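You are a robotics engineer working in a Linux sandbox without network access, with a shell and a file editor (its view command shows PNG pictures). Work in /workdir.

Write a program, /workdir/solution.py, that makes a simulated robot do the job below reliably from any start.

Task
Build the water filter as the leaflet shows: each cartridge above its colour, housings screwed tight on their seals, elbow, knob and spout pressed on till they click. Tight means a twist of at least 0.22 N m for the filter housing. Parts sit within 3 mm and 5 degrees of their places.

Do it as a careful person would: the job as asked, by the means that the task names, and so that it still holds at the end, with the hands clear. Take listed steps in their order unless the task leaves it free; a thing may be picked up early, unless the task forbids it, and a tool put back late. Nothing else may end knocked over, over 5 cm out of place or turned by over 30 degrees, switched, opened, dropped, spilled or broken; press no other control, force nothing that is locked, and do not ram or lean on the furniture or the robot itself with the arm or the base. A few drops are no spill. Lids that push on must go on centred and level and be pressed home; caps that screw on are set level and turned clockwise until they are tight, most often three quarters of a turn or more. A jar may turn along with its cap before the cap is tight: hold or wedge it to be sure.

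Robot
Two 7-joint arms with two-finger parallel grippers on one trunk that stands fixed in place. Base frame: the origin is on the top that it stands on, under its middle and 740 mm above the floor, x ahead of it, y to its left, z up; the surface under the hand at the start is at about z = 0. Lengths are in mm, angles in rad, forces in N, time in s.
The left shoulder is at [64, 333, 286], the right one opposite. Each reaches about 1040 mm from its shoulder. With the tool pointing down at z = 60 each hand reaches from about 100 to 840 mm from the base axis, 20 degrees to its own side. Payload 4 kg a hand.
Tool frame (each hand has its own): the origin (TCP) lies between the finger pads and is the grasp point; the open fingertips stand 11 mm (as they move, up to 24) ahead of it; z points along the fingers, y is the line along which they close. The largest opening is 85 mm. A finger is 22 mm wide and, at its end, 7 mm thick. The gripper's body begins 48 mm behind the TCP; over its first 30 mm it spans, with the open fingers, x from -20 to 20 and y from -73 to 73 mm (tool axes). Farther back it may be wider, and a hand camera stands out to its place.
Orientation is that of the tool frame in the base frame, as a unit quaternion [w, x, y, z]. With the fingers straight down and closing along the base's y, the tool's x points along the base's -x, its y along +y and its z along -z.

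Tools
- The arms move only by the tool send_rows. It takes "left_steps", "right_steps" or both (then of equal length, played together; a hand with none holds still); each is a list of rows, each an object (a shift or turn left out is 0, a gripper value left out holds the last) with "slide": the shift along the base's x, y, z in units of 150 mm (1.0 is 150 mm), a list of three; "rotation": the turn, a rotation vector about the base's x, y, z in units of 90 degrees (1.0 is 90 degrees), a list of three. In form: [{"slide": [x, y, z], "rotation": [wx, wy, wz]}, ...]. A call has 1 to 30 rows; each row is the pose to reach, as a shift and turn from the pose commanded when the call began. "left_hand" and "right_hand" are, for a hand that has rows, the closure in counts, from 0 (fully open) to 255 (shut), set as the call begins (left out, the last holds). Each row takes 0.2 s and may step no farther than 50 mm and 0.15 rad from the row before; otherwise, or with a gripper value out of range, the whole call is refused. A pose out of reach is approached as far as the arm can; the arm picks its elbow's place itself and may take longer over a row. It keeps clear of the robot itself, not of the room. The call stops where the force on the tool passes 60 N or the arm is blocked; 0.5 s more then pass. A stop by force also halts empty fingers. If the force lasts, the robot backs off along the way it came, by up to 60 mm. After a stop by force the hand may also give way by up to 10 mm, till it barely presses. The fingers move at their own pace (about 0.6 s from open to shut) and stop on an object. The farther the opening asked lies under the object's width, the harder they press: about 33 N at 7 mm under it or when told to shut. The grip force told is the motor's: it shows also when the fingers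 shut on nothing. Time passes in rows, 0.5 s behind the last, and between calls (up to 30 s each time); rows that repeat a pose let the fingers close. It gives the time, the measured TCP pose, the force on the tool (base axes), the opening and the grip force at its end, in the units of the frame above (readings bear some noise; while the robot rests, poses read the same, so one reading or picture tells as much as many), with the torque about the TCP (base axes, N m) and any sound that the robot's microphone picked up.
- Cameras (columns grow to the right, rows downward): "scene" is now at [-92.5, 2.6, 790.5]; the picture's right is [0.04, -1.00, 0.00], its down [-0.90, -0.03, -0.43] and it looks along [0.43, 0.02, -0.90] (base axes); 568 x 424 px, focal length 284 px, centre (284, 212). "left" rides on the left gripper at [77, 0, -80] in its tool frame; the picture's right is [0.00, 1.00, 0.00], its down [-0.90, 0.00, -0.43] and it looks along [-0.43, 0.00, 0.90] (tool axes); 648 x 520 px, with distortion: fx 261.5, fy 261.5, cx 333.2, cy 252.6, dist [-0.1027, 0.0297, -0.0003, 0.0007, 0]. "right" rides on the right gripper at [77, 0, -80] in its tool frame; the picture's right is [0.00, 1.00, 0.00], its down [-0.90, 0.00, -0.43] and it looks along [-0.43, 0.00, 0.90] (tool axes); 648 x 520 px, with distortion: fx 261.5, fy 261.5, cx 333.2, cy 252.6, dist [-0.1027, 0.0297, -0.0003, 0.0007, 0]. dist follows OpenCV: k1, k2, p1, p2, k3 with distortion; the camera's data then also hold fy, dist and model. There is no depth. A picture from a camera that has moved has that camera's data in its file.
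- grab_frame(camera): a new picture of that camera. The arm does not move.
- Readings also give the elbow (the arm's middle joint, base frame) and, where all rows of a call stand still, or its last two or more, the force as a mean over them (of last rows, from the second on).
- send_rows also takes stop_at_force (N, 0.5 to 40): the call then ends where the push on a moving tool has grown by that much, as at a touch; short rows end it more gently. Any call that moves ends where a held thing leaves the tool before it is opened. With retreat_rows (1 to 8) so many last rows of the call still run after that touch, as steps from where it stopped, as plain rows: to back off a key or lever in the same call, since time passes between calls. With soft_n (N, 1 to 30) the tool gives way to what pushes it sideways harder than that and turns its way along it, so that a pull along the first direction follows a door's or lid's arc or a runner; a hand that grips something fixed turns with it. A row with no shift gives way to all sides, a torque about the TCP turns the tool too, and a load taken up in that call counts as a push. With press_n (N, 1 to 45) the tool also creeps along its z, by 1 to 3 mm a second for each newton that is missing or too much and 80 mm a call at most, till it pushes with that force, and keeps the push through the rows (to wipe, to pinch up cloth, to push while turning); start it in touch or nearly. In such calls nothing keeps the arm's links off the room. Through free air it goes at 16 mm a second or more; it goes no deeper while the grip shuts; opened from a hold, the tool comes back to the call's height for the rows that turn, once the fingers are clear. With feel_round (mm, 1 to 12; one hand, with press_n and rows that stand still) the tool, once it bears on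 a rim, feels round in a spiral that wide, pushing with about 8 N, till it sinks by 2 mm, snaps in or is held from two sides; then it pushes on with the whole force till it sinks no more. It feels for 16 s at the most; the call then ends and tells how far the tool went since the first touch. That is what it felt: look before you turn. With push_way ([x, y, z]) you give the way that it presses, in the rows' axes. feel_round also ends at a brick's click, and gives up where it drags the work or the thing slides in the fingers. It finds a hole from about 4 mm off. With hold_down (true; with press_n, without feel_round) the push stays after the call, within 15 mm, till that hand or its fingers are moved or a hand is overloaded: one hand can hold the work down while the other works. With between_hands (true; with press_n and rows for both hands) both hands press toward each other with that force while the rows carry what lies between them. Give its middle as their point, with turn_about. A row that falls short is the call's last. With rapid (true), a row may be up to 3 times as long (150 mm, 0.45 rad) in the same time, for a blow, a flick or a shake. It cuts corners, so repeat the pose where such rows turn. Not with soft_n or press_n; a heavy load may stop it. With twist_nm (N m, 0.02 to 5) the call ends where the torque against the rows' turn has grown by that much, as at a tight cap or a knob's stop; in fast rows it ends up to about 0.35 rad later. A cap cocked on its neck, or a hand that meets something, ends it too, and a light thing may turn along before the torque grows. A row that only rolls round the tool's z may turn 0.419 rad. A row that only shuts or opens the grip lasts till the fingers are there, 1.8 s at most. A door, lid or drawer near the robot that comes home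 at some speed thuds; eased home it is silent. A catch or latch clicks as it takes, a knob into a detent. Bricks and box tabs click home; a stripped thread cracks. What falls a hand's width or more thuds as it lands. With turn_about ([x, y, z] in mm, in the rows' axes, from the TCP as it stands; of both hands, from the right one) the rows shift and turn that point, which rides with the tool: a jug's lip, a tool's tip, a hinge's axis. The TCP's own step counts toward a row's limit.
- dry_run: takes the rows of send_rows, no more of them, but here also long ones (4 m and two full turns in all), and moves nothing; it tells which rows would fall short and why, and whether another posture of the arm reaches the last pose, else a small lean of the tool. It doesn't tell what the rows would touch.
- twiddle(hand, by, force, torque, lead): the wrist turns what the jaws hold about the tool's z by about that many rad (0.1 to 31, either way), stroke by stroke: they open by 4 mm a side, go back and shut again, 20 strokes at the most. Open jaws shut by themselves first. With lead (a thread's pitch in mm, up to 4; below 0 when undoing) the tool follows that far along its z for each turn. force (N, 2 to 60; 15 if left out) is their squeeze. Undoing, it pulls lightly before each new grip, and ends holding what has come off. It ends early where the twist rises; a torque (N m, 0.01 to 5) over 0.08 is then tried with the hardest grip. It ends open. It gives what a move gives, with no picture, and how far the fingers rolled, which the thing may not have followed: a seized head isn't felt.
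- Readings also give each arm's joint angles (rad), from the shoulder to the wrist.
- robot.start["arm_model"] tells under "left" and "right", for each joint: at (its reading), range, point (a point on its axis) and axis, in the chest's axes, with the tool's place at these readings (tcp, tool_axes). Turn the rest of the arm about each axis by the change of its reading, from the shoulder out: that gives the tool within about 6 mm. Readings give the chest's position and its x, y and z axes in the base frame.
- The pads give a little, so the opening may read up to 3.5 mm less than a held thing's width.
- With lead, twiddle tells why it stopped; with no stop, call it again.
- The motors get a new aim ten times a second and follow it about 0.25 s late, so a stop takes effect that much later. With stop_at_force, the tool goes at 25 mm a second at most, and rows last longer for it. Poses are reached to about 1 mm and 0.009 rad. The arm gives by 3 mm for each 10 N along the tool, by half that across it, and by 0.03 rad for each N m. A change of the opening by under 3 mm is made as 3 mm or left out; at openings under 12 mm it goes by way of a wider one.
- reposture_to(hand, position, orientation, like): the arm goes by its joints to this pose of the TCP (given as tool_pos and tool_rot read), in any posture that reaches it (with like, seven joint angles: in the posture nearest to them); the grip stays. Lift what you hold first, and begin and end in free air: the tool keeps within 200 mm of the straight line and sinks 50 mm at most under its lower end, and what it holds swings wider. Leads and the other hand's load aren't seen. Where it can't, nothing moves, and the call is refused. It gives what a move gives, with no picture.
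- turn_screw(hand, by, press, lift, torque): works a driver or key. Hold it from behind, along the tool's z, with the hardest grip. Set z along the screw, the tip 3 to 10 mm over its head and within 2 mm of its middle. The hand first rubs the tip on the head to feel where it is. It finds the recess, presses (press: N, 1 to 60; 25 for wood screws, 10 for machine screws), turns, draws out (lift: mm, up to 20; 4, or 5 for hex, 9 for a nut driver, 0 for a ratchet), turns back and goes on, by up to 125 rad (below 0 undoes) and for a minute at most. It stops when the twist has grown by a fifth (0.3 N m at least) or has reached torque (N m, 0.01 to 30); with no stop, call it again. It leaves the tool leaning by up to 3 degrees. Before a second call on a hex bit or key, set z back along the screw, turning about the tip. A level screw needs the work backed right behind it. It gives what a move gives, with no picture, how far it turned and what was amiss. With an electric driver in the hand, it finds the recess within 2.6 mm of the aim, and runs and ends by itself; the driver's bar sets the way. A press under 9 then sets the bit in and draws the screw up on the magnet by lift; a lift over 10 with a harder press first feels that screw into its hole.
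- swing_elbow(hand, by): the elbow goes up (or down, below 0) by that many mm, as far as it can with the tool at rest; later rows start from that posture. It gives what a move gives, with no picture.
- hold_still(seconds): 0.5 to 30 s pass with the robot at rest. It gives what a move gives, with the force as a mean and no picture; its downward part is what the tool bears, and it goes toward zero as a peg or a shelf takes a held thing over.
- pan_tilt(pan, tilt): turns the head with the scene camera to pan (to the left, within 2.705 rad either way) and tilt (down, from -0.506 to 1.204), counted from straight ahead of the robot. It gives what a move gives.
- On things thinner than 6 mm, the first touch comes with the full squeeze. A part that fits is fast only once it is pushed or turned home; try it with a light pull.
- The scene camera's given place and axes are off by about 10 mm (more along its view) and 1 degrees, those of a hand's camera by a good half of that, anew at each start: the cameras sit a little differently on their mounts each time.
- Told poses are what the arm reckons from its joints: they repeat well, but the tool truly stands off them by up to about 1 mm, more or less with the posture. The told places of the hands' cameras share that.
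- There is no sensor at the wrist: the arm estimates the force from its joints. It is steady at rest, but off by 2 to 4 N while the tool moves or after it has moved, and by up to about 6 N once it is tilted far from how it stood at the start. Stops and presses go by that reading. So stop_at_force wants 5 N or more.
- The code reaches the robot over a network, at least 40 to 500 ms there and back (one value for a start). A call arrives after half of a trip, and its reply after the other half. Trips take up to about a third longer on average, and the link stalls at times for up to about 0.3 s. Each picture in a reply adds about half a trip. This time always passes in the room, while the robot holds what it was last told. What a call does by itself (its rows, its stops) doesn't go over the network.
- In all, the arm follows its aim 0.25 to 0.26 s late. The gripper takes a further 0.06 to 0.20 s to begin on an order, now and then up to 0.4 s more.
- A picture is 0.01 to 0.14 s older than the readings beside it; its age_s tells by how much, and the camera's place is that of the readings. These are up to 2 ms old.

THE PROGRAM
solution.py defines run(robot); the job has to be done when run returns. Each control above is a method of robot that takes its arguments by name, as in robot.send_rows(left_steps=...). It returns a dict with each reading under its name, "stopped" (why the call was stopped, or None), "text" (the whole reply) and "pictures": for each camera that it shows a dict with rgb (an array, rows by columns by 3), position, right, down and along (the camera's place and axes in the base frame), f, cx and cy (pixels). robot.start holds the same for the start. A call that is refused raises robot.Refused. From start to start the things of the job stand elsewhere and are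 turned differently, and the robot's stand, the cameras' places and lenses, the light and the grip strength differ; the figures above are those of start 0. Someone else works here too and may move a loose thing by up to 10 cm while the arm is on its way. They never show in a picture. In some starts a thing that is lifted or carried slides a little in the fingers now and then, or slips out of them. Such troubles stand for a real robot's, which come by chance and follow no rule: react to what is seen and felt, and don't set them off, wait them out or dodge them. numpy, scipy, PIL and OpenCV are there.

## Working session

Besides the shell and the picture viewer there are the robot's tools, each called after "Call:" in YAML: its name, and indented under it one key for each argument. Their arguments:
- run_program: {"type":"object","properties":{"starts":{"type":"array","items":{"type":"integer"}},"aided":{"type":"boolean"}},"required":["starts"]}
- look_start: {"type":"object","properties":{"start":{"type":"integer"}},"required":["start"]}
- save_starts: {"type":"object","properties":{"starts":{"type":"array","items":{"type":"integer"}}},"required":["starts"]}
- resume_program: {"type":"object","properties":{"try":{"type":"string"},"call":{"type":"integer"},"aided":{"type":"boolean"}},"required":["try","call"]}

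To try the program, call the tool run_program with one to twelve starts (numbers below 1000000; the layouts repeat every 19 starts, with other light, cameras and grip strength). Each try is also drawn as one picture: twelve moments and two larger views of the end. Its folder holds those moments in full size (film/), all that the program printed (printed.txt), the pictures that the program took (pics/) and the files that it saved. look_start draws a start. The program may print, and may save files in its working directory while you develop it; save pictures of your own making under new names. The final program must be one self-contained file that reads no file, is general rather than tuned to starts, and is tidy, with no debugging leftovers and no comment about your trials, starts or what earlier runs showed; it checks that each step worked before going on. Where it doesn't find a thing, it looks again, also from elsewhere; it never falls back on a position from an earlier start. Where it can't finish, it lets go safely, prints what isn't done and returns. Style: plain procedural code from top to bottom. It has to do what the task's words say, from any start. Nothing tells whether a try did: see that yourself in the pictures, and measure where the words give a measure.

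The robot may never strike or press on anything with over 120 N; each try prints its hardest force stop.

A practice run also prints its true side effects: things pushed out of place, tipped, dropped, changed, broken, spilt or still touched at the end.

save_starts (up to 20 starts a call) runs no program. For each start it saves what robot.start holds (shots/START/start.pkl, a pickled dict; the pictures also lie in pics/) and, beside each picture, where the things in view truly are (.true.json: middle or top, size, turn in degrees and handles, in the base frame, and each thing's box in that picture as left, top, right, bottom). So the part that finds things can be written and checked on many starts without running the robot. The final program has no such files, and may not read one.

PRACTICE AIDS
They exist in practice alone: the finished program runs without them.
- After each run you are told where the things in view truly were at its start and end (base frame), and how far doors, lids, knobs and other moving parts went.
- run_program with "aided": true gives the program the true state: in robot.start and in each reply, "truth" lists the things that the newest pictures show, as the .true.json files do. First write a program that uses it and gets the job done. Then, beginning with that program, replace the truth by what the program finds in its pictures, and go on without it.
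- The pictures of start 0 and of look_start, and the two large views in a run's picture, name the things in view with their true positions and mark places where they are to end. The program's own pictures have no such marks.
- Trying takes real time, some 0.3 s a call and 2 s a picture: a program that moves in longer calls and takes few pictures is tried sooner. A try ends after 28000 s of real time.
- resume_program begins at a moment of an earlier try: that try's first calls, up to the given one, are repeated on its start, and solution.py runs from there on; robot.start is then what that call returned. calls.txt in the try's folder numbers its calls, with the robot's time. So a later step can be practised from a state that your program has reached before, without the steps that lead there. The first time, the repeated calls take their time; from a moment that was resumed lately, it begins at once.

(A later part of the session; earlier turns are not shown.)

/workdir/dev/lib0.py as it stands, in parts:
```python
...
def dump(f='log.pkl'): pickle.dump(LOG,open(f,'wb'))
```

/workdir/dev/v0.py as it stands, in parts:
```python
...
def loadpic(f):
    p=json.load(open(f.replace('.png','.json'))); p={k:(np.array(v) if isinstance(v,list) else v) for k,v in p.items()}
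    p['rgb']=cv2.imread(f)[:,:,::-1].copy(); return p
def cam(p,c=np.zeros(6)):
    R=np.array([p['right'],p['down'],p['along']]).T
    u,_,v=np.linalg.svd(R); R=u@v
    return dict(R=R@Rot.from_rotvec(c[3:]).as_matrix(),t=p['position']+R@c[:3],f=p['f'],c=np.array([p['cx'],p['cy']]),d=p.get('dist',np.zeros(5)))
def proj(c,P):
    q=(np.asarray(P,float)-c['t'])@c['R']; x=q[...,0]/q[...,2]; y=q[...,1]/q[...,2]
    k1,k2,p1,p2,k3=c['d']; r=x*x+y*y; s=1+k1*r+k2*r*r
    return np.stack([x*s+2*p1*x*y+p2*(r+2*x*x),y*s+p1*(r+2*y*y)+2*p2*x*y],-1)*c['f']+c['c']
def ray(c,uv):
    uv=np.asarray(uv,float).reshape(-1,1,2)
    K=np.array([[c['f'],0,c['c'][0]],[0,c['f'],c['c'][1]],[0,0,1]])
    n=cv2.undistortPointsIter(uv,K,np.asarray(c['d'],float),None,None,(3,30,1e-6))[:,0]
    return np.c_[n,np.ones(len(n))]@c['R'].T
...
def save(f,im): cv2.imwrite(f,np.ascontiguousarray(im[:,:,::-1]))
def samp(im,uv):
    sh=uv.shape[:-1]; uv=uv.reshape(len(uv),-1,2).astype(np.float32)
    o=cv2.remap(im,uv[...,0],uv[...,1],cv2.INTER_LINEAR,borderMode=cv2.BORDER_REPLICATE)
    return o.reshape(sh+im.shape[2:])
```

View /tmp/a.png

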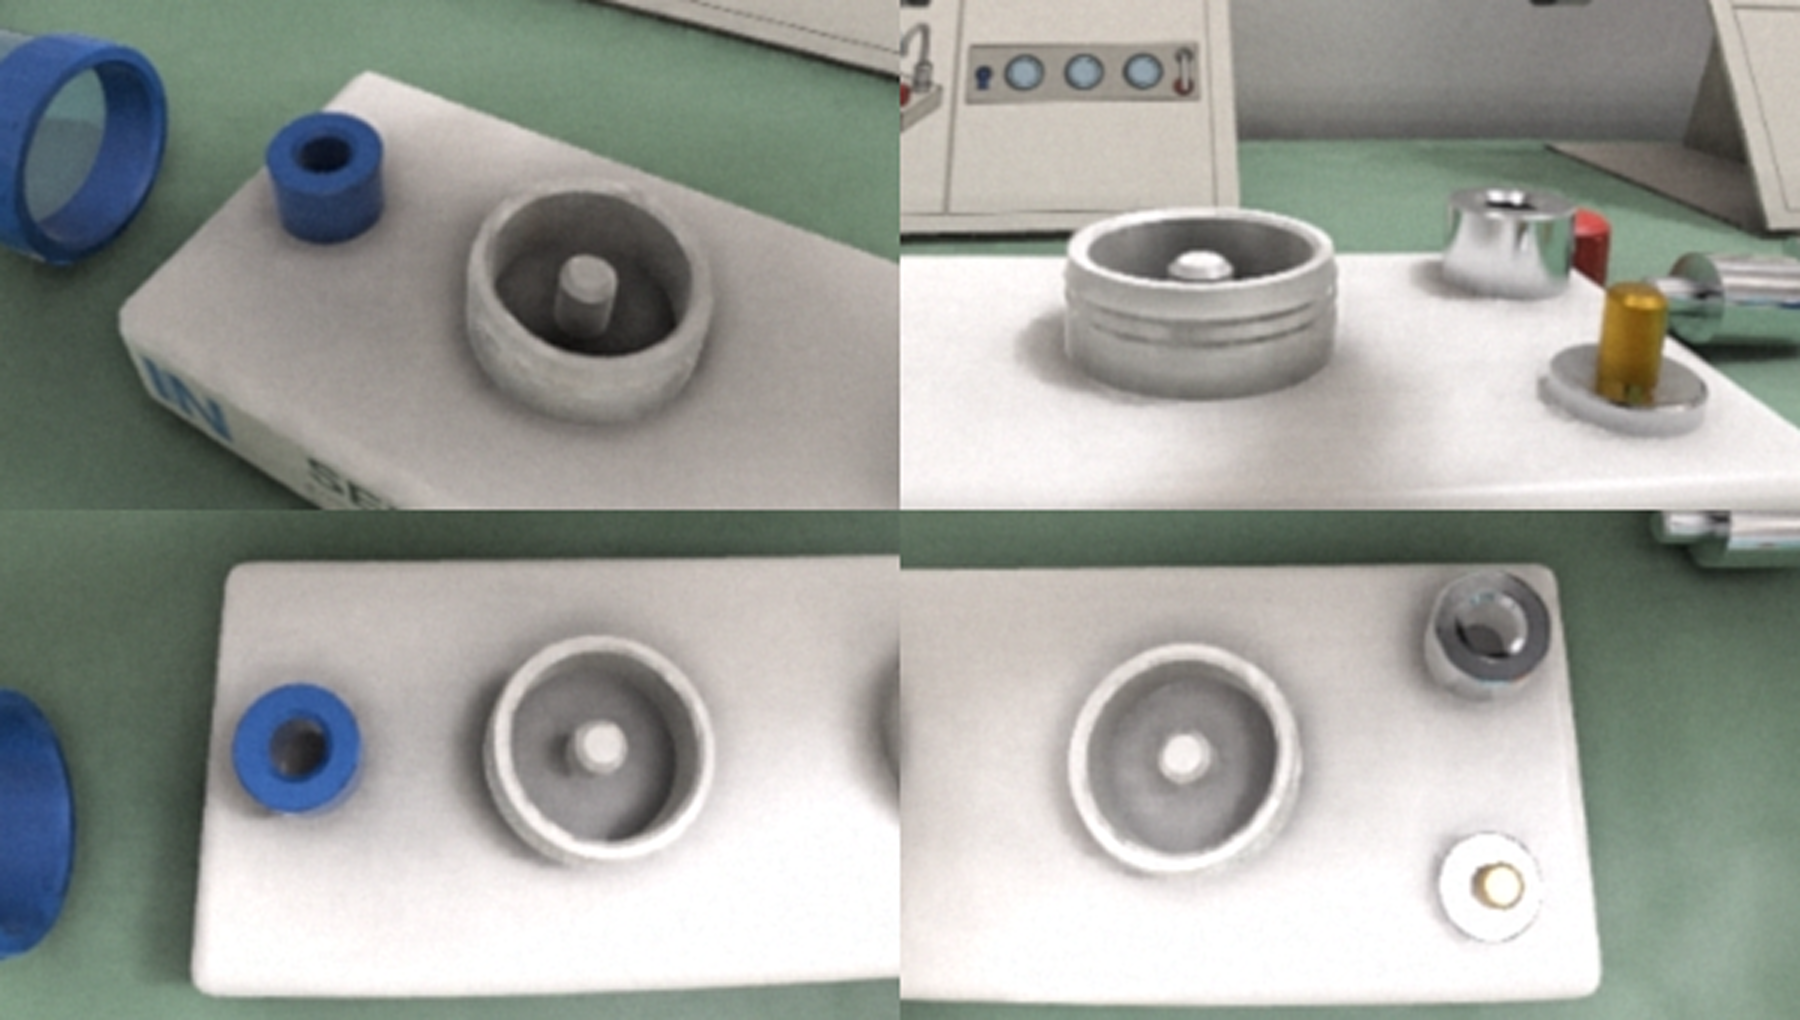

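```bash
cd /workdir; cat >> dev/v0.py <<'E'
def ring(c,r,z,n=48):
    a=np.arange(n)*2*np.pi/n
    return np.c_[c[0]+r*np.cos(a),c[1]+r*np.sin(a),np.full(n,z)]
def lathe(c,prof,n=48): return np.vstack([ring(c,r,z,n) for r,z in prof])
def outline(c,P,sp=3):
    q=(P-c['t'])@c['R']
    if q[:,2].min()<15: return None
    n=(q[:,:2]/q[:,2:]).astype(np.float32)
    h=cv2.convexHull(n*100,returnPoints=False)[:,0]; j=np.roll(h,-1)
    L=np.linalg.norm(n[j]-n[h],axis=1)*c['f']; cum=np.r_[0,np.cumsum(L)]
    m=int(np.clip(cum[-1]/sp,8,600)); s=(np.arange(m)+.5)*cum[-1]/m
    k=np.searchsorted(cum,s)-1; lam=(s-cum[k])/L[k]
    a,b=h[k],j[k]
    lam=lam*q[a,2]/(lam*q[a,2]+(1-lam)*q[b,2])
    X=P[a]+(P[b]-P[a])*lam[:,None]
    uv=proj(c,X); t=proj(c,X+1e-3*(P[b]-P[a]))-uv; t/=np.linalg.norm(t,axis=1)[:,None]+1e-12
    qq=(X-c['t'])@c['R']; ok=np.hypot(qq[:,0],qq[:,1])/qq[:,2]<1.9
    return dict(a=a,b=b,lam=lam,uv=uv,n=np.c_[t[:,1],-t[:,0]],ok=ok&(uv[:,0]>3)&(uv[:,0]<644)&(uv[:,1]>3)&(uv[:,1]<516))
def findedge(ch,uv,n,w,pol=1):
    s=np.arange(-w-1.5,w+1.51,.5); t=np.c_[-n[:,1],n[:,0]]
    pr=sum(samp(ch,uv[:,None]+s[None,:,None]*n[:,None]+k*t[:,None]) for k in (-1,0,1))/3
    g=(pr[:,:-4]-pr[:,4:]); s=s[2:-2]
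    g=np.linalg.norm(g,axis=2) if g.ndim==3 else (g*pol if pol else abs(g))
    k=np.argmax((g*np.exp(-.5*(s/w)**2))[:,1:-1],1)+1; r=np.arange(len(k))
    for _ in range(2): k=np.clip(k+np.where(g[r,k+1]>g[r,k],1,np.where(g[r,k-1]>g[r,k],-1,0)),1,len(s)-2)
    a,b,c=g[r,k-1],g[r,k],g[r,k+1]
    return s[k]+.5*np.clip(.5*(a-c)/np.minimum(a-2*b+c,-1e-9),-1,1),b
E
cat > dev/ba1.py <<'E'
import sys; sys.path.insert(0,'dev')
from v0 import *
import glob
L=pickle.load(open('runs/004_start0/log.pkl','rb'))
MR=np.array([[0,1,0],[-np.cos(.4441),0,-np.sin(.4441)],[-np.sin(.4441),0,np.cos(.4441)]]).T
pics=[]
for l in L[:13]:
    p=dict(l['pic'])
    if sys.argv[1]=='tool':
        Rc=np.array([p['right'],p['down'],p['along']]).T
        p['position']=l['read']['right_tool_pos']+Rc@MR.T@np.array([77,0,-80])
    pics.append(p)
G=dict(tx=0,ty=0,tz=0,rx=0,ry=0,rz=0,x=365,y=10,yaw=0,H=32,hx=45,hy=165,n0=85,n1=0,n2=-85,nx=0,nr=18,nz=46,pr=3.5,pz=46,ex=0,ey=143,er=11,ez=46,kx=-22,ky=-143,kr=4,kz=50,sx=22,sy=-143,sr=11,sz=46)
def build(g):
    o={}
    rho=3; pts=[]
    for sx in(-1,1):
        for sy in(-1,1):
            c=[sx*(g['hx']-rho),sy*(g['hy']-rho)]
            pts.append(lathe(c,[(rho*np.cos(a),g['H']-rho+rho*np.sin(a)) for a in np.linspace(0,1.5,5)]+[(rho,8)],12))
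    o['box']=np.vstack(pts)
    for i in range(3):
        o['n%d'%i]=ring([g['nx'],g['n%d'%i]],g['nr'],g['nz'])
        o['p%d'%i]=ring([g['nx'],g['n%d'%i]],g['pr'],g['pz'])
    o['e']=lathe([g['ex'],g['ey']],[(g['er'],g['H']),(g['er'],g['ez'])])
    o['k']=lathe([g['kx'],g['ky']],[(g['kr'],g['H']+3),(g['kr'],g['kz']-.8),(g['kr']-.8,g['kz'])])
    o['s']=ring([g['sx'],g['sy']],g['sr'],g['sz'])
    R=Rot.from_rotvec([0,0,g['yaw']]).as_matrix()
    return {k:v@R.T+[g['x'],g['y'],0] for k,v in o.items()}
def cc(g): return np.array([g[k] for k in('tx','ty','tz','rx','ry','rz')])*[1,1,1,.01,.01,.01]
def chans(p):
    f=p['rgb'].astype(np.float32); R,Gr,B=f[...,0],f[...,1],f[...,2]
    return dict(box=(R+B)/2,n=-f.mean(2),p=f.mean(2),e=B-R+(B-Gr)*.5,k=(R+Gr)/2-B,s=f)
CH=[chans(p) for p in pics]
def step(free,w,use):
    obs=[];B=build(G)
    for i,p in enumerate(pics):
        c=cam(p,cc(G))
        for k,P in B.items():
            if k[0] not in use: continue
            o=outline(c,P)
            if o is None: continue
            ok=o['ok']&(o['uv'][:,1]<285)
            if k=='box': ok&=(P[o['a'],2]>20)&(P[o['b'],2]>20)
            if ok.sum()<3: continue
            d,s=findedge(CH[i]['box' if k=='box' else k[0]],o['uv'][ok],o['n'][ok],w)
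            g=s>6
            obs.append((i,k,o['a'][ok][g],o['b'][ok][g],o['lam'][ok][g],o['n'][ok][g],(o['uv'][ok]+o['n'][ok]*d[:,None])[g]))
    def res(x):
        g=dict(G); g.update(zip(free,x)); B=build(g); cs=[cam(p,cc(g)) for p in pics]
        return np.concatenate([((proj(cs[i],B[k][a]*(1-l[:,None])+B[k][b]*l[:,None])-t)*n).sum(1) for i,k,a,b,l,n,t in obs])
    r=least_squares(res,[G[k] for k in free],loss='cauchy',f_scale=max(.4,w/6),max_nfev=15)
    G.update(zip(free,r.x)); print(w,np.median(abs(r.fun)).round(3),len(r.fun)); return obs
C=['tx','ty','tz','rx','ry','rz']
for w in(20,14,8): step(C+['H','ex','ey'],w,'be')
for w in(8,6,4): step(C+['H','x','y','yaw','ex','ey','ez','n0','n1','n2','nx','nr','nz','kx','ky','kz'],w,'benk')
for w in(4,3,2,2): obs=step([k for k in G if k not in('hy',)],w,'benkps')
print({k:round(float(v),2) for k,v in G.items()})
B=build(G); ims=[]
for i in (6,9):
    im=cv2.resize(pics[i]['rgb'],None,fx=3,fy=3,interpolation=cv2.INTER_CUBIC); c=cam(pics[i],cc(G))
    for k,P in B.items():
        o=outline(c,P)
        if o:
            for u in o['uv'][o['ok']]: cv2.circle(im,tuple(int(v) for v in u*3+1.5),1,(255,0,0),-1)
    ims.append(im[270:780,540:1440])
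save('/tmp/a.png',np.hstack(ims)[::-1,::-1])
E
python3 dev/ba1.py cam | tail -2;  python3 dev/ba1.py tool | tail -2
```

```text
2 0.34 5408
{'tx': 6.87, 'ty': 5.67, 'tz': 3.45, 'rx': 2.11, 'ry': -0.36, 'rz': 0.9, 'x': 364.6, 'y': 12.33, 'yaw': -0.0, 'H': 31.23, 'hx': 44.92, 'hy': 165.0, 'n0': 84.83, 'n1': -0.06, 'n2': -85.16, 'nx': -0.02, 'nr': 17.95, 'nz': 47.58, 'pr': 3.9, 'pz': 45.61, 'ex': 0.37, 'ey': 143.65, 'er': 11.52, 'ez': 47.6, 'kx': -24.25, 'ky': -143.38, 'kr': 3.19, 'kz': 49.6, 'sx': 21.84, 'sy': -142.67, 'sr': 9.54, 'sz': 48.36}
2 0.33 5401
{'tx': 6.68, 'ty': 5.24, 'tz': 3.24, 'rx': 1.84, 'ry': -0.27, 'rz': 0.8, 'x': 364.0, 'y': 11.6, 'yaw': 0.0, 'H': 31.15, 'hx': 44.88, 'hy': 165.0, 'n0': 84.91, 'n1': -0.27, 'n2': -85.38, 'nx': 0.01, 'nr': 17.96, 'nz': 47.46, 'pr': 3.96, 'pz': 45.3, 'ex': 0.54, 'ey': 143.79, 'er': 11.4, 'ez': 47.65, 'kx': -24.17, 'ky': -143.51, 'kr': 3.31, 'kz': 48.87, 'sx': 22.03, 'sy': -142.96, 'sr': 9.75, 'sz': 48.03}
```

View /tmp/a.png

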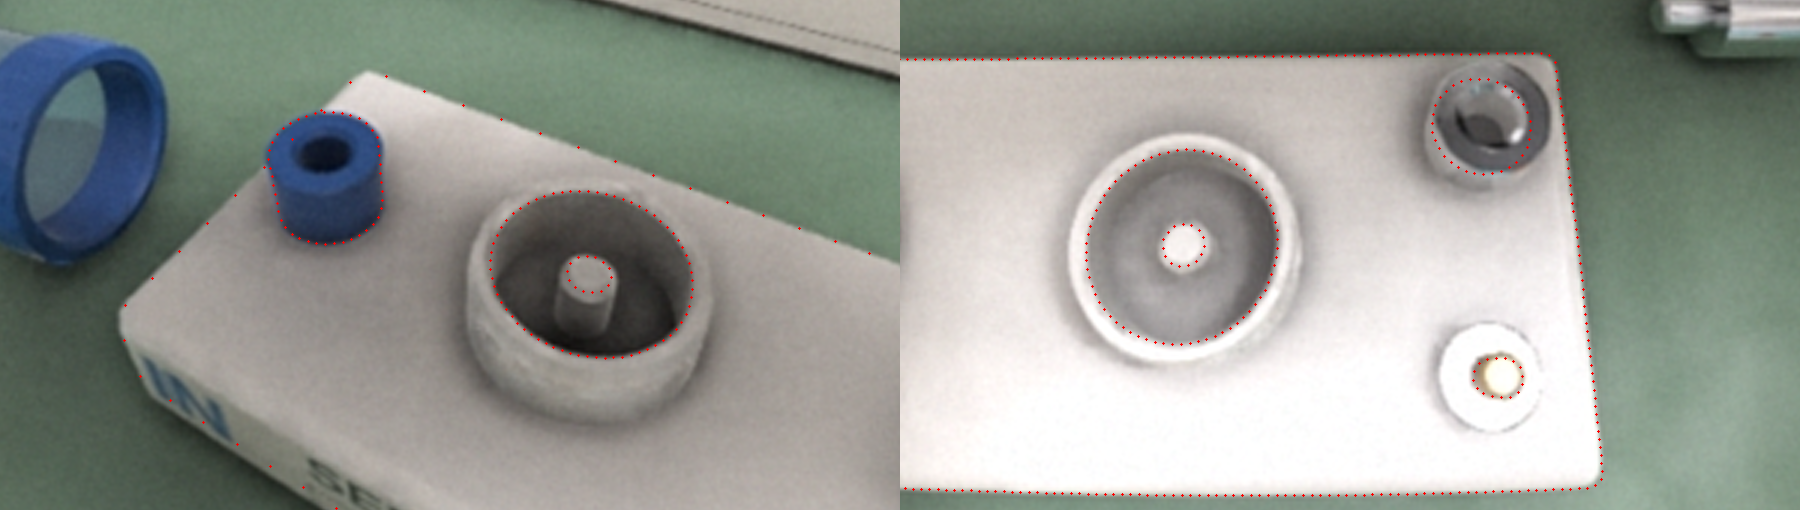

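```bash
cd /workdir; python3 - <<'E'
import sys; sys.path.insert(0,'dev')
from v0 import *
p=loadpic('shots/7/pics/000_left.png')
im=p['rgb'][280:520,330:648].astype(float)
im=(255*(im/255)**0.55).astype(np.uint8)
im=cv2.resize(im,None,fx=5,fy=5,interpolation=cv2.INTER_CUBIC)
for x in range(340,648,20):
    cv2.putText(im,str(x),((x-330)*5-12,14),0,.45,(255,0,0),1)
    for y in range(300,520,20): cv2.circle(im,((x-330)*5+2,(y-280)*5+2),2,(255,0,0),-1)
for y in range(300,520,20): cv2.putText(im,str(y),(0,(y-280)*5+6),0,.45,(255,0,0),1)
save('/tmp/a.png',im)
E
```

```text
(no output)
```

View /tmp/a.png

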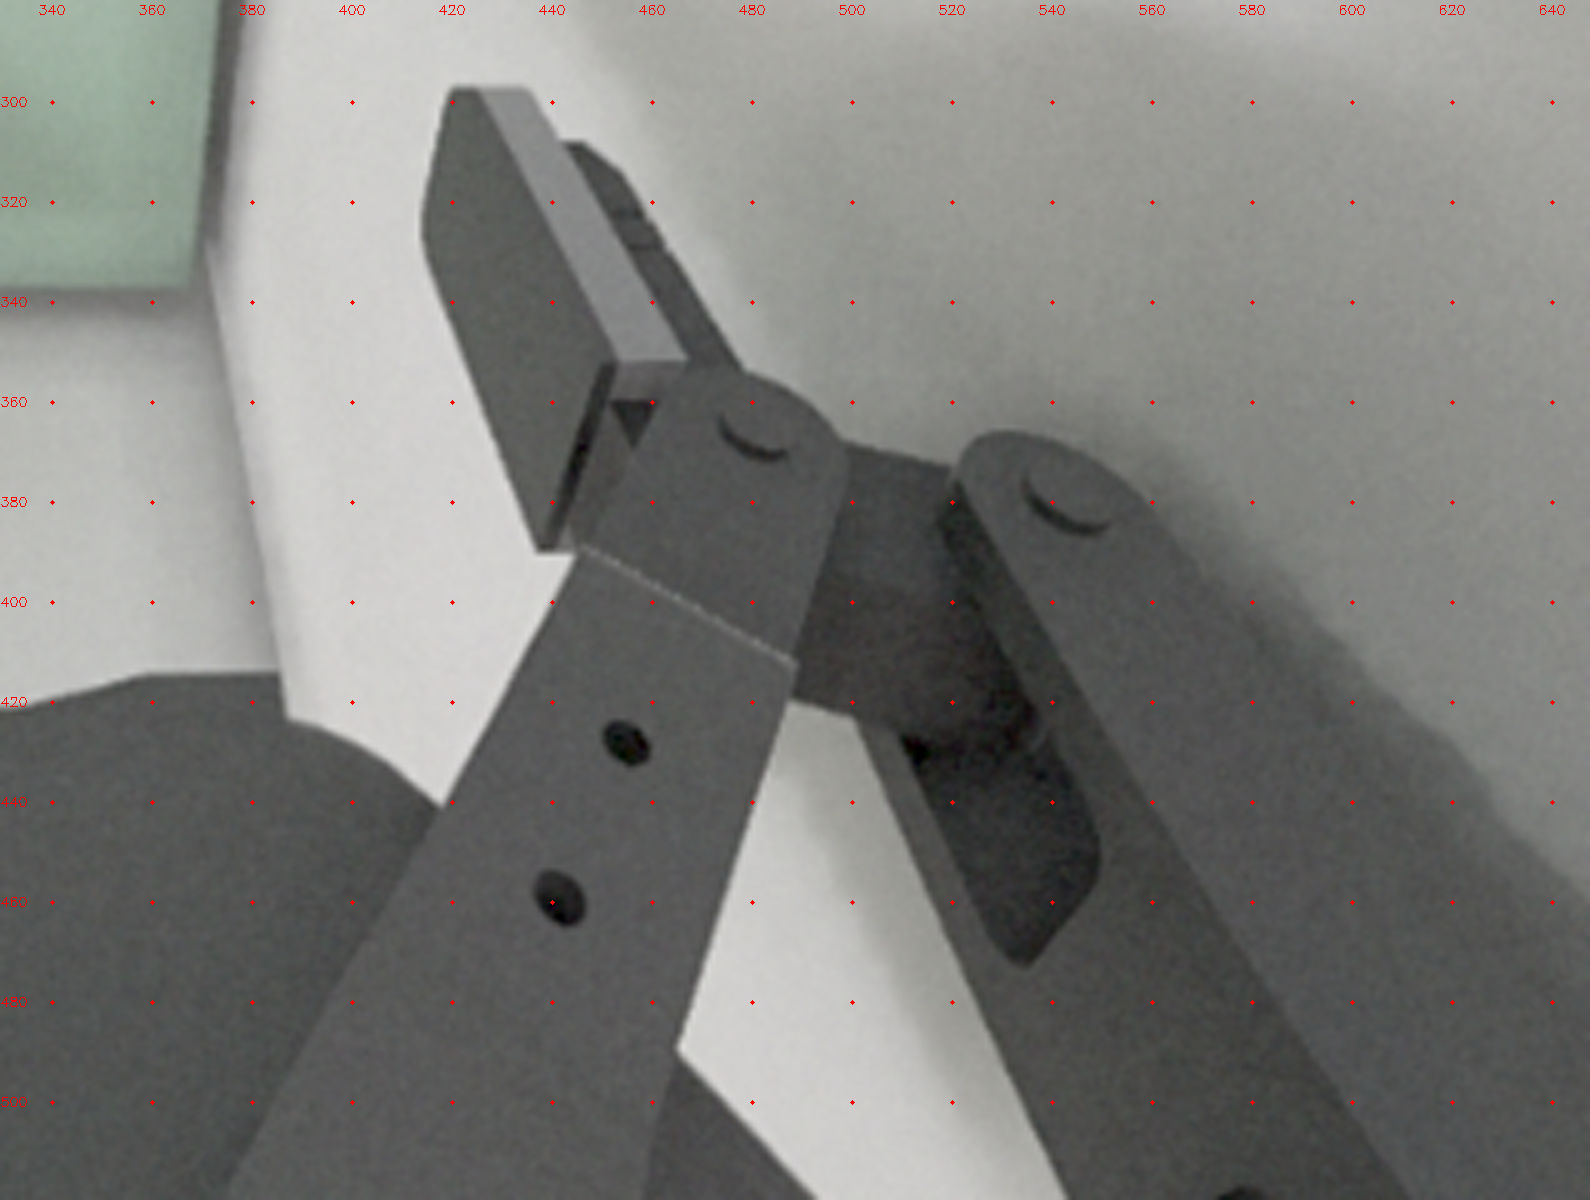

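Call:
save_starts:
  starts: [19,20,21,22,23,24,25,26,27,28,29,30,31,32,33,34,35,36,37,38]

```text
shots/19: start.pkl, pics/000_scene.true.json, pics/000_right.true.json, pics/000_left.true.json
shots/20: start.pkl, pics/000_scene.true.json, pics/000_right.true.json, pics/000_left.true.json
shots/21: start.pkl, pics/000_scene.true.json, pics/000_right.true.json, pics/000_left.true.json
shots/22: start.pkl, pics/000_scene.true.json, pics/000_right.true.json, pics/000_left.true.json
shots/23: start.pkl, pics/000_scene.true.json, pics/000_right.true.json, pics/000_left.true.json
shots/24: start.pkl, pics/000_scene.true.json, pics/000_right.true.json, pics/000_left.true.json
shots/25: start.pkl, pics/000_scene.true.json, pics/000_right.true.json, pics/000_left.true.json
shots/26: start.pkl, pics/000_scene.true.json, pics/000_right.true.json, pics/000_left.true.json
shots/27: start.pkl, pics/000_scene.true.json, pics/000_right.true.json, pics/000_left.true.json
shots/28: start.pkl, pics/000_scene.true.json, pics/000_right.true.json, pics/000_left.true.json
shots/29: start.pkl, pics/000_scene.true.json, pics/000_right.true.json, pics/000_left.true.json
shots/30: start.pkl, pics/000_scene.true.json, pics/000_right.true.json, pics/000_left.true.json
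shots/31: start.pkl, pics/000_scene.true.json, pics/000_right.true.json, pics/000_left.true.json
shots/32: start.pkl, pics/000_scene.true.json, pics/000_right.true.json, pics/000_left.true.json
shots/33: start.pkl, pics/000_scene.true.json, pics/000_right.true.json, pics/000_left.true.json
shots/34: start.pkl, pics/000_scene.true.json, pics/000_right.true.json, pics/000_left.true.json
shots/35: start.pkl, pics/000_scene.true.json, pics/000_right.true.json, pics/000_left.true.json
shots/36: start.pkl, pics/000_scene.true.json, pics/000_right.true.json, pics/000_left.true.json
shots/37: start.pkl, pics/000_scene.true.json, pics/000_right.true.json, pics/000_left.true.json
shots/38: start.pkl, pics/000_scene.true.json, pics/000_right.true.json, pics/000_left.true.json
```

```bash
cd /workdir; cat > dev/fing.py <<'E'
import sys; sys.path.insert(0,'dev')
from v0 import *
from scipy.sparse import lil_matrix
A=.4441
MR=np.array([[0,1,0],[-np.cos(A),0,-np.sin(A)],[-np.sin(A),0,np.cos(A)]]).T
def tcam(m):
    return dict(R=Rot.from_rotvec(m[3:]*.01).as_matrix()@MR,t=np.array([77,0,-80.])+m[:3],f=261.5,c=np.array([333.2,252.6]),d=np.array([-0.1027,0.0297,-0.0003,0.0007,0]))
if __name__=='__main__':
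  uv=np.array([(420.5,297),(435.5,297),(450,351.5),(437,390),(413.5,327)]); X=np.array([(11,42.6,11),(11,49.6,11),(11,42.6,-26.5),(-11,42.6,-26.5),(-11,42.6,11)])
  r=least_squares(lambda m:np.r_[(proj(tcam(m),X)-uv).ravel(),m[3:]],np.zeros(6)); print(r.x,r.fun)
  c=tcam(r.x)
  segs=[((422,297,11),(434,297,11)),((414,323,-8),(419.5,299,9)),((436.5,387,-11),(415,331,-11)),((436.5,298.5,11),(440.5,306,11)),((463,330,7),(477,352,7)),((501,368.5,7),(518,372.5,7)),((420,438,19.5),(443,393,19.5)),((486.5,422,19.5),(466,486,19.5)),((540,513,-13.5),(502,427,-13.5)),((360,414.5,-14),(384,414.5,-14)),((332,421.5,-14),(356,415.5,-14)),((565,386,13.5),(625,440,13.5))]
  def bp(u,v,x):
      d=ray(c,[u,v])[0]; return c['t']+d*(x-c['t'][0])/d[0]
  S=np.array([[bp(*a),bp(*b)] for a,b in segs]); print(S.reshape(-1,6))
  S0=S.copy()
  pics=[loadpic(f'shots/{s}/pics/000_{h}.png') for s in range(39) for h in('left','right')]
  CH=[-p['rgb'].astype(np.float32).mean(2) for p in pics]
  def pts(S):
      o=[];t=[];k=[];l=[];sg=[]
      for i,(a,b) in enumerate(S):
          n=NS[i]; lam=(np.arange(n)+.5)/n
          for s in(1,-1):
              o.append((a+(b-a)*lam[:,None])*[1,s,1]); t.append(np.tile((b-a)*[1,s,1]*s,(n,1))); k+=[i]*n
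      return np.vstack(o),np.vstack(t),np.array(k)
  NS=[int(np.hypot(a[0]-b[0],a[1]-b[1])/3) for a,b in segs]
  def normals(c,P,T):
      uv=proj(c,P); t=proj(c,P+1e-3*T)-uv; t/=np.linalg.norm(t,axis=1)[:,None]; return uv,np.c_[t[:,1],-t[:,0]]
  P,T,K=pts(S); M=[]
  for ch in CH:
      g=cv2.GaussianBlur(-np.sqrt(-ch),(0,0),2); best=None
      uv,n=normals(tcam(np.zeros(6)),P,T); c0=tcam(np.zeros(6))
      g3=np.stack(np.meshgrid(*[np.arange(-12,12.1,1.5)]*3),-1).reshape(-1,3)
      U=proj(c0,P[None,::3]-g3[:,None]); sc=(np.clip(samp(g,U-3*n[::3])-samp(g,U+3*n[::3]),-1,3)*(U[...,1]<517)).sum(1)
      M.append(np.r_[g3[np.argmax(sc)],0,0,0])
  M=np.array(M)
  for it,w in enumerate((6,4,3,2,2,2)):
      P,T,K=pts(S); obs=[]
      for i,ch in enumerate(CH):
          uv,n=normals(tcam(M[i]),P,T); d,s=findedge(ch,uv,n,w); ok=(s>12)&(uv[:,1]<515)&(uv[:,0]>4)&(uv[:,0]<643)
          obs.append((ok,n[ok],(uv+n*d[:,None])[ok]))
      def res1(i,m,P):
          ok,n,t=obs[i]; return ((proj(tcam(m),P[ok])-t)*n).sum(1)
      def prior(S,M):
          return np.r_[(S-S0).ravel()*.05,30*(S[0,:,0]-11),30*(S[0,:,2]-S[1,:,2]),30*(S[1,:,1]-42.6),30*(S[2,:,1]-42.6),30*(S[2,:,0]+11),30*(S[1,:,2]-11),30*(S[3,:,0]-11)]
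      for gn in range(3):
          P=pts(S)[0]; N=S.size; H=np.zeros((N+6*len(M),)*2); g=np.zeros(len(H)); allr=[]
          dP=[pts(S+1e-3*np.eye(N)[j].reshape(S.shape))[0]-P for j in range(N)]; dP=np.array(dP)/1e-3
          for i in range(len(M)):
              r=res1(i,M[i],P); ok=obs[i][0]; wt=1/(1+(r/max(.3,w/6))**2); allr.append(r)
              Jm=np.array([(res1(i,M[i]+1e-3*e,P)-r)/1e-3 for e in np.eye(6)]).T
              JP=np.array([(res1(i,M[i],P+1e-3*e)-r)/1e-3 for e in np.eye(3)]).T
              J=np.c_[np.einsum('jnk,nk->nj',dP[:,ok],JP),Jm]; ix=np.r_[np.arange(N),N+6*i+np.arange(6)]
              H[np.ix_(ix,ix)]+=J.T@(J*wt[:,None]); g[ix]+=J.T@(r*wt)
              pw=np.array([.01]*3+[.3]*3); H[ix[N:],ix[N:]]+=pw; g[ix[N:]]+=pw*M[i]
          r=prior(S,M); J=np.array([(prior(S+1e-3*e.reshape(S.shape),M)-r)/1e-3 for e in np.eye(N)]).T
          H[:N,:N]+=J.T@J*10+np.eye(N)*(1e6 if it<1 else .1); g[:N]+=J.T@r*10
          d=-np.linalg.solve(H,g); S=S+d[:N].reshape(S.shape); M=M+d[N:].reshape(-1,6)
      print(w,np.median(abs(np.concatenate(allr))))
  print(S.reshape(-1,6)); print('mean',M.mean(0),'sd',M.std(0)); print(M[:8]); print(np.array([np.median(abs(r)) for r in allr]))
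  kk=np.concatenate([K[o[0]] for o in obs]); rr=np.concatenate(allr); print([(k,(kk==k).sum(),np.median(abs(rr[kk==k])).round(2)) for k in range(len(S))])
  m=M[1]; print('start0 right in cam frame',MR.T@m[:3],MR.T@m[3:])
  pickle.dump((S,M),open('dev/fing.pkl','wb'))
E
python3 dev/fing.py
```

```text
[ 10.13  -2.5  -17.43  -0.    -0.33  -0.76] [ 0.48 -0.99 -1.1  -1.06 -0.73  0.74  0.63 -0.79  0.88  2.17 -0.   -0.33 -0.76]
[[ 11.    42.87  10.13  11.    49.07  10.07]
 [ -8.    42.35  12.59   9.    42.22  11.21]
 [-11.    42.48 -25.4  -11.    42.55   9.55]
 [ 11.    49.91   8.77  11.    49.71   2.6 ]
 [  7.    56.41  -9.96   7.    56.59 -23.06]
 [  7.    62.05 -31.65   7.    67.64 -33.77]
 [ 19.5   19.46 -62.24  19.5   29.73 -49.85]
 [ 19.5   38.28 -58.85  19.5   26.62 -72.51]
 [-13.5   59.97 -66.78 -13.5   63.29 -42.22]
 [-14.     8.88 -35.22 -14.    18.45 -35.32]
 [-14.    -2.23 -38.09 -14.     7.26 -35.63]
 [ 13.5   74.65 -44.84  13.5   77.36 -60.72]]
6 1.117485404007207
4 0.4198749535680131
3 0.275724873817769
2 0.17691641571260097
2 0.16903256593674726
2 0.16674804588519215
[[ 11.    42.38  11.    11.    48.61  11.  ]
 [ -5.87  42.6   11.    11.09  42.6   11.  ]
 [-11.    42.6  -26.39 -11.    42.61   7.54]
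 [ 11.    48.96   8.66  11.    49.04   2.48]
 [  7.13  55.76  -9.77   6.89  55.96 -22.91]
 [ 10.44  60.08 -33.15  11.03  65.58 -35.59]
 [ 18.24  18.32 -60.39  19.04  28.71 -48.3 ]
 [ 18.3   34.97 -58.71  18.56  24.04 -71.5 ]
 [-11.23  57.74 -66.71 -11.1   60.82 -42.8 ]
 [ -1.97   8.38 -39.87  -1.72  17.65 -39.94]
 [ -1.12  -1.03 -42.8   -1.22   8.45 -40.44]
 [ 16.78  69.26 -48.67  14.71  75.96 -61.79]]
mean [-0.17  1.    1.68 -0.    0.12  0.04] sd [3.65 3.64 6.34 0.78 0.72 0.94]
[[ 5.16  1.35 -2.77  1.04  1.48  1.15]
 [-5.44  7.09  1.98 -0.01  1.18  1.25]
 [-8.31 -5.02  5.33 -0.25 -0.01 -2.21]
 [ 1.32  4.23 -5.42 -0.24 -0.06 -0.61]
 [-1.86  7.27  8.96  1.12  0.48  0.62]
 [-0.38 -0.19 -3.92  0.49  0.77  0.71]
 [ 2.86 -0.41 11.84 -0.05 -0.1   1.01]
 [-4.07  8.01 -3.17 -0.93  0.57 -0.45]]
[0.12 0.13 0.17 0.15 0.17 0.38 0.17 0.19 0.14 0.12 0.23 0.15 0.1  0.12 0.15 0.18 0.27 0.24 0.22 0.09 0.15 0.2  0.16 0.11 0.15 0.19 0.14 0.19 0.24 0.13 0.17 0.15 0.15
 0.33 0.16 0.17 0.15 0.12 0.15 0.22 0.14 0.16 0.29 0.17 0.16 0.36 0.09 0.13 0.12 0.22 0.25 0.09 0.15 0.18 0.11 0.14 0.18 0.14 0.21 0.16 0.17 0.23 0.22 0.22 0.12 0.15
 0.28 0.31 0.11 0.3  0.2  0.16 0.16 0.13 0.13 0.26 0.19 0.16]
[(0, np.int64(467), np.float64(2.07)), (1, np.int64(924), np.float64(1.45)), (2, np.int64(2849), np.float64(0.12)), (3, np.int64(268), np.float64(0.14)), (4, np.int64(1232), np.float64(0.15)), (5, np.int64(380), np.float64(0.89)), (6, np.int64(1461), np.float64(0.13)), (7, np.int64(648), np.float64(0.12)), (8, np.int64(1628), np.float64(0.07)), (9, np.int64(746), np.float64(0.23)), (10, np.int64(718), np.float64(0.59)), (11, np.int64(157), np.float64(1.7))]
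start0 right in cam frame [7.09 4.06 4.13] [ 1.18 -0.52  1.13]
```

```bash
cd /workdir; python3 - <<'E'
import re
s=open('dev/fing.py').read()
s=s.replace("return np.r_[(S-S0).ravel()*.05,30*(S[0,:,0]-11),30*(S[0,:,2]-S[1,:,2]),30*(S[1,:,1]-42.6),30*(S[2,:,1]-42.6),30*(S[2,:,0]+11),30*(S[1,:,2]-11),30*(S[3,:,0]-11)]",
"return np.r_[(S-S0).ravel()*.05,30*(S[2,:,1]-42.6),30*(S[2,:,0]+11),30*(S[0,:,2]-11),30*(S[0,0,0]-S[0,1,0])]")
s=s.replace("(332,421.5,-14)","(338,420,-14)").replace("for it,w in enumerate((6,4,3,2,2,2))","for it,w in enumerate((6,4,3,3,3,2,2,2))")
s+='''
  ims=[]
  for i in (14,0,9,33):
    im=cv2.resize((255*(pics[i]['rgb']/255)**.6).astype(np.uint8),None,fx=3,fy=3,interpolation=cv2.INTER_CUBIC)
    for u in proj(tcam(M[i]),pts(S)[0]): cv2.circle(im,tuple(int(v) for v in u*3+1.5),1,(255,0,0),-1)
    ims.append(im[860:1560,950:1800])
  save('/tmp/a.png',np.vstack([np.hstack(ims[:2]),np.hstack(ims[2:])]))
'''
open('dev/fing.py','w').write(s)
E
python3 dev/fing.py | tail -30
```

```text
3 0.18051207917654227
2 0.1504159426051677
2 0.147936672413313
2 0.141941125267676
[[ 10.14  42.83  11.    10.14  49.05  11.  ]
 [ -7.46  42.02  12.09   9.61  42.04  12.18]
 [-11.    42.6  -25.1  -11.    42.6    9.7 ]
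 [ 10.68  49.18   8.87  10.82  49.08   2.67]
 [  6.63  56.12  -9.91   6.54  56.24 -23.03]
 [  9.96  60.95 -31.86  10.59  65.57 -34.21]
 [ 15.44  17.44 -60.31  15.72  27.51 -48.59]
 [ 16.09  36.37 -56.76  15.51  24.92 -70.36]
 [-13.    58.86 -66.71 -12.46  61.78 -41.72]
 [  8.18   8.8  -44.74   8.15  18.28 -44.72]
 [  8.38   4.97 -45.62   6.72  11.84 -43.31]
 [ 12.34  72.36 -44.93  15.01  75.94 -60.62]]
mean [-0.05  0.78  2.29 -0.04 -0.08 -0.13] sd [3.75 3.42 6.05 0.69 0.72 0.69]
[[ 5.39 -0.17 -2.27  0.63  1.1   0.08]
 [-5.39  6.34  2.47 -0.06  1.07  0.56]
 [-8.41 -3.33  5.41  0.27  0.1  -0.92]
 [ 1.63  4.79 -4.18  0.17 -0.59 -0.37]
 [-1.42  5.9   8.48  0.52 -0.12 -0.3 ]
 [ 0.34 -0.62 -1.74 -0.15 -1.23  0.57]
 [ 2.58 -3.3  11.76 -0.06  0.32 -1.57]
 [-3.93  9.07 -1.81 -0.34  0.09  0.1 ]]
[0.09 0.12 0.13 0.1  0.19 0.14 0.15 0.1  0.15 0.12 0.22 0.14 0.08 0.1  0.07 0.08 0.28 0.16 0.28 0.11 0.11 0.19 0.17 0.25 0.15 0.17 0.09 0.11 0.23 0.1  0.12 0.16 0.25
 0.15 0.32 0.18 0.07 0.07 0.18 0.18 0.1  0.15 0.08 0.19 0.17 0.26 0.16 0.15 0.14 0.17 0.13 0.11 0.16 0.25 0.1  0.19 0.36 0.2  0.19 0.16 0.21 0.13 0.13 0.23 0.13 0.14
 0.16 0.11 0.11 0.37 0.18 0.09 0.12 0.14 0.13 0.13 0.32 0.22]
[(0, np.int64(554), np.float64(0.28)), (1, np.int64(1209), np.float64(0.33)), (2, np.int64(2949), np.float64(0.11)), (3, np.int64(273), np.float64(0.15)), (4, np.int64(1231), np.float64(0.11)), (5, np.int64(589), np.float64(0.7)), (6, np.int64(1255), np.float64(0.12)), (7, np.int64(702), np.float64(0.1)), (8, np.int64(1646), np.float64(0.07)), (9, np.int64(775), np.float64(0.18)), (10, np.int64(632), np.float64(0.44)), (11, np.int64(466), np.float64(1.42))]
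start0 right in cam frame [6.34 3.81 4.55] [ 1.07 -0.19  0.53]
```

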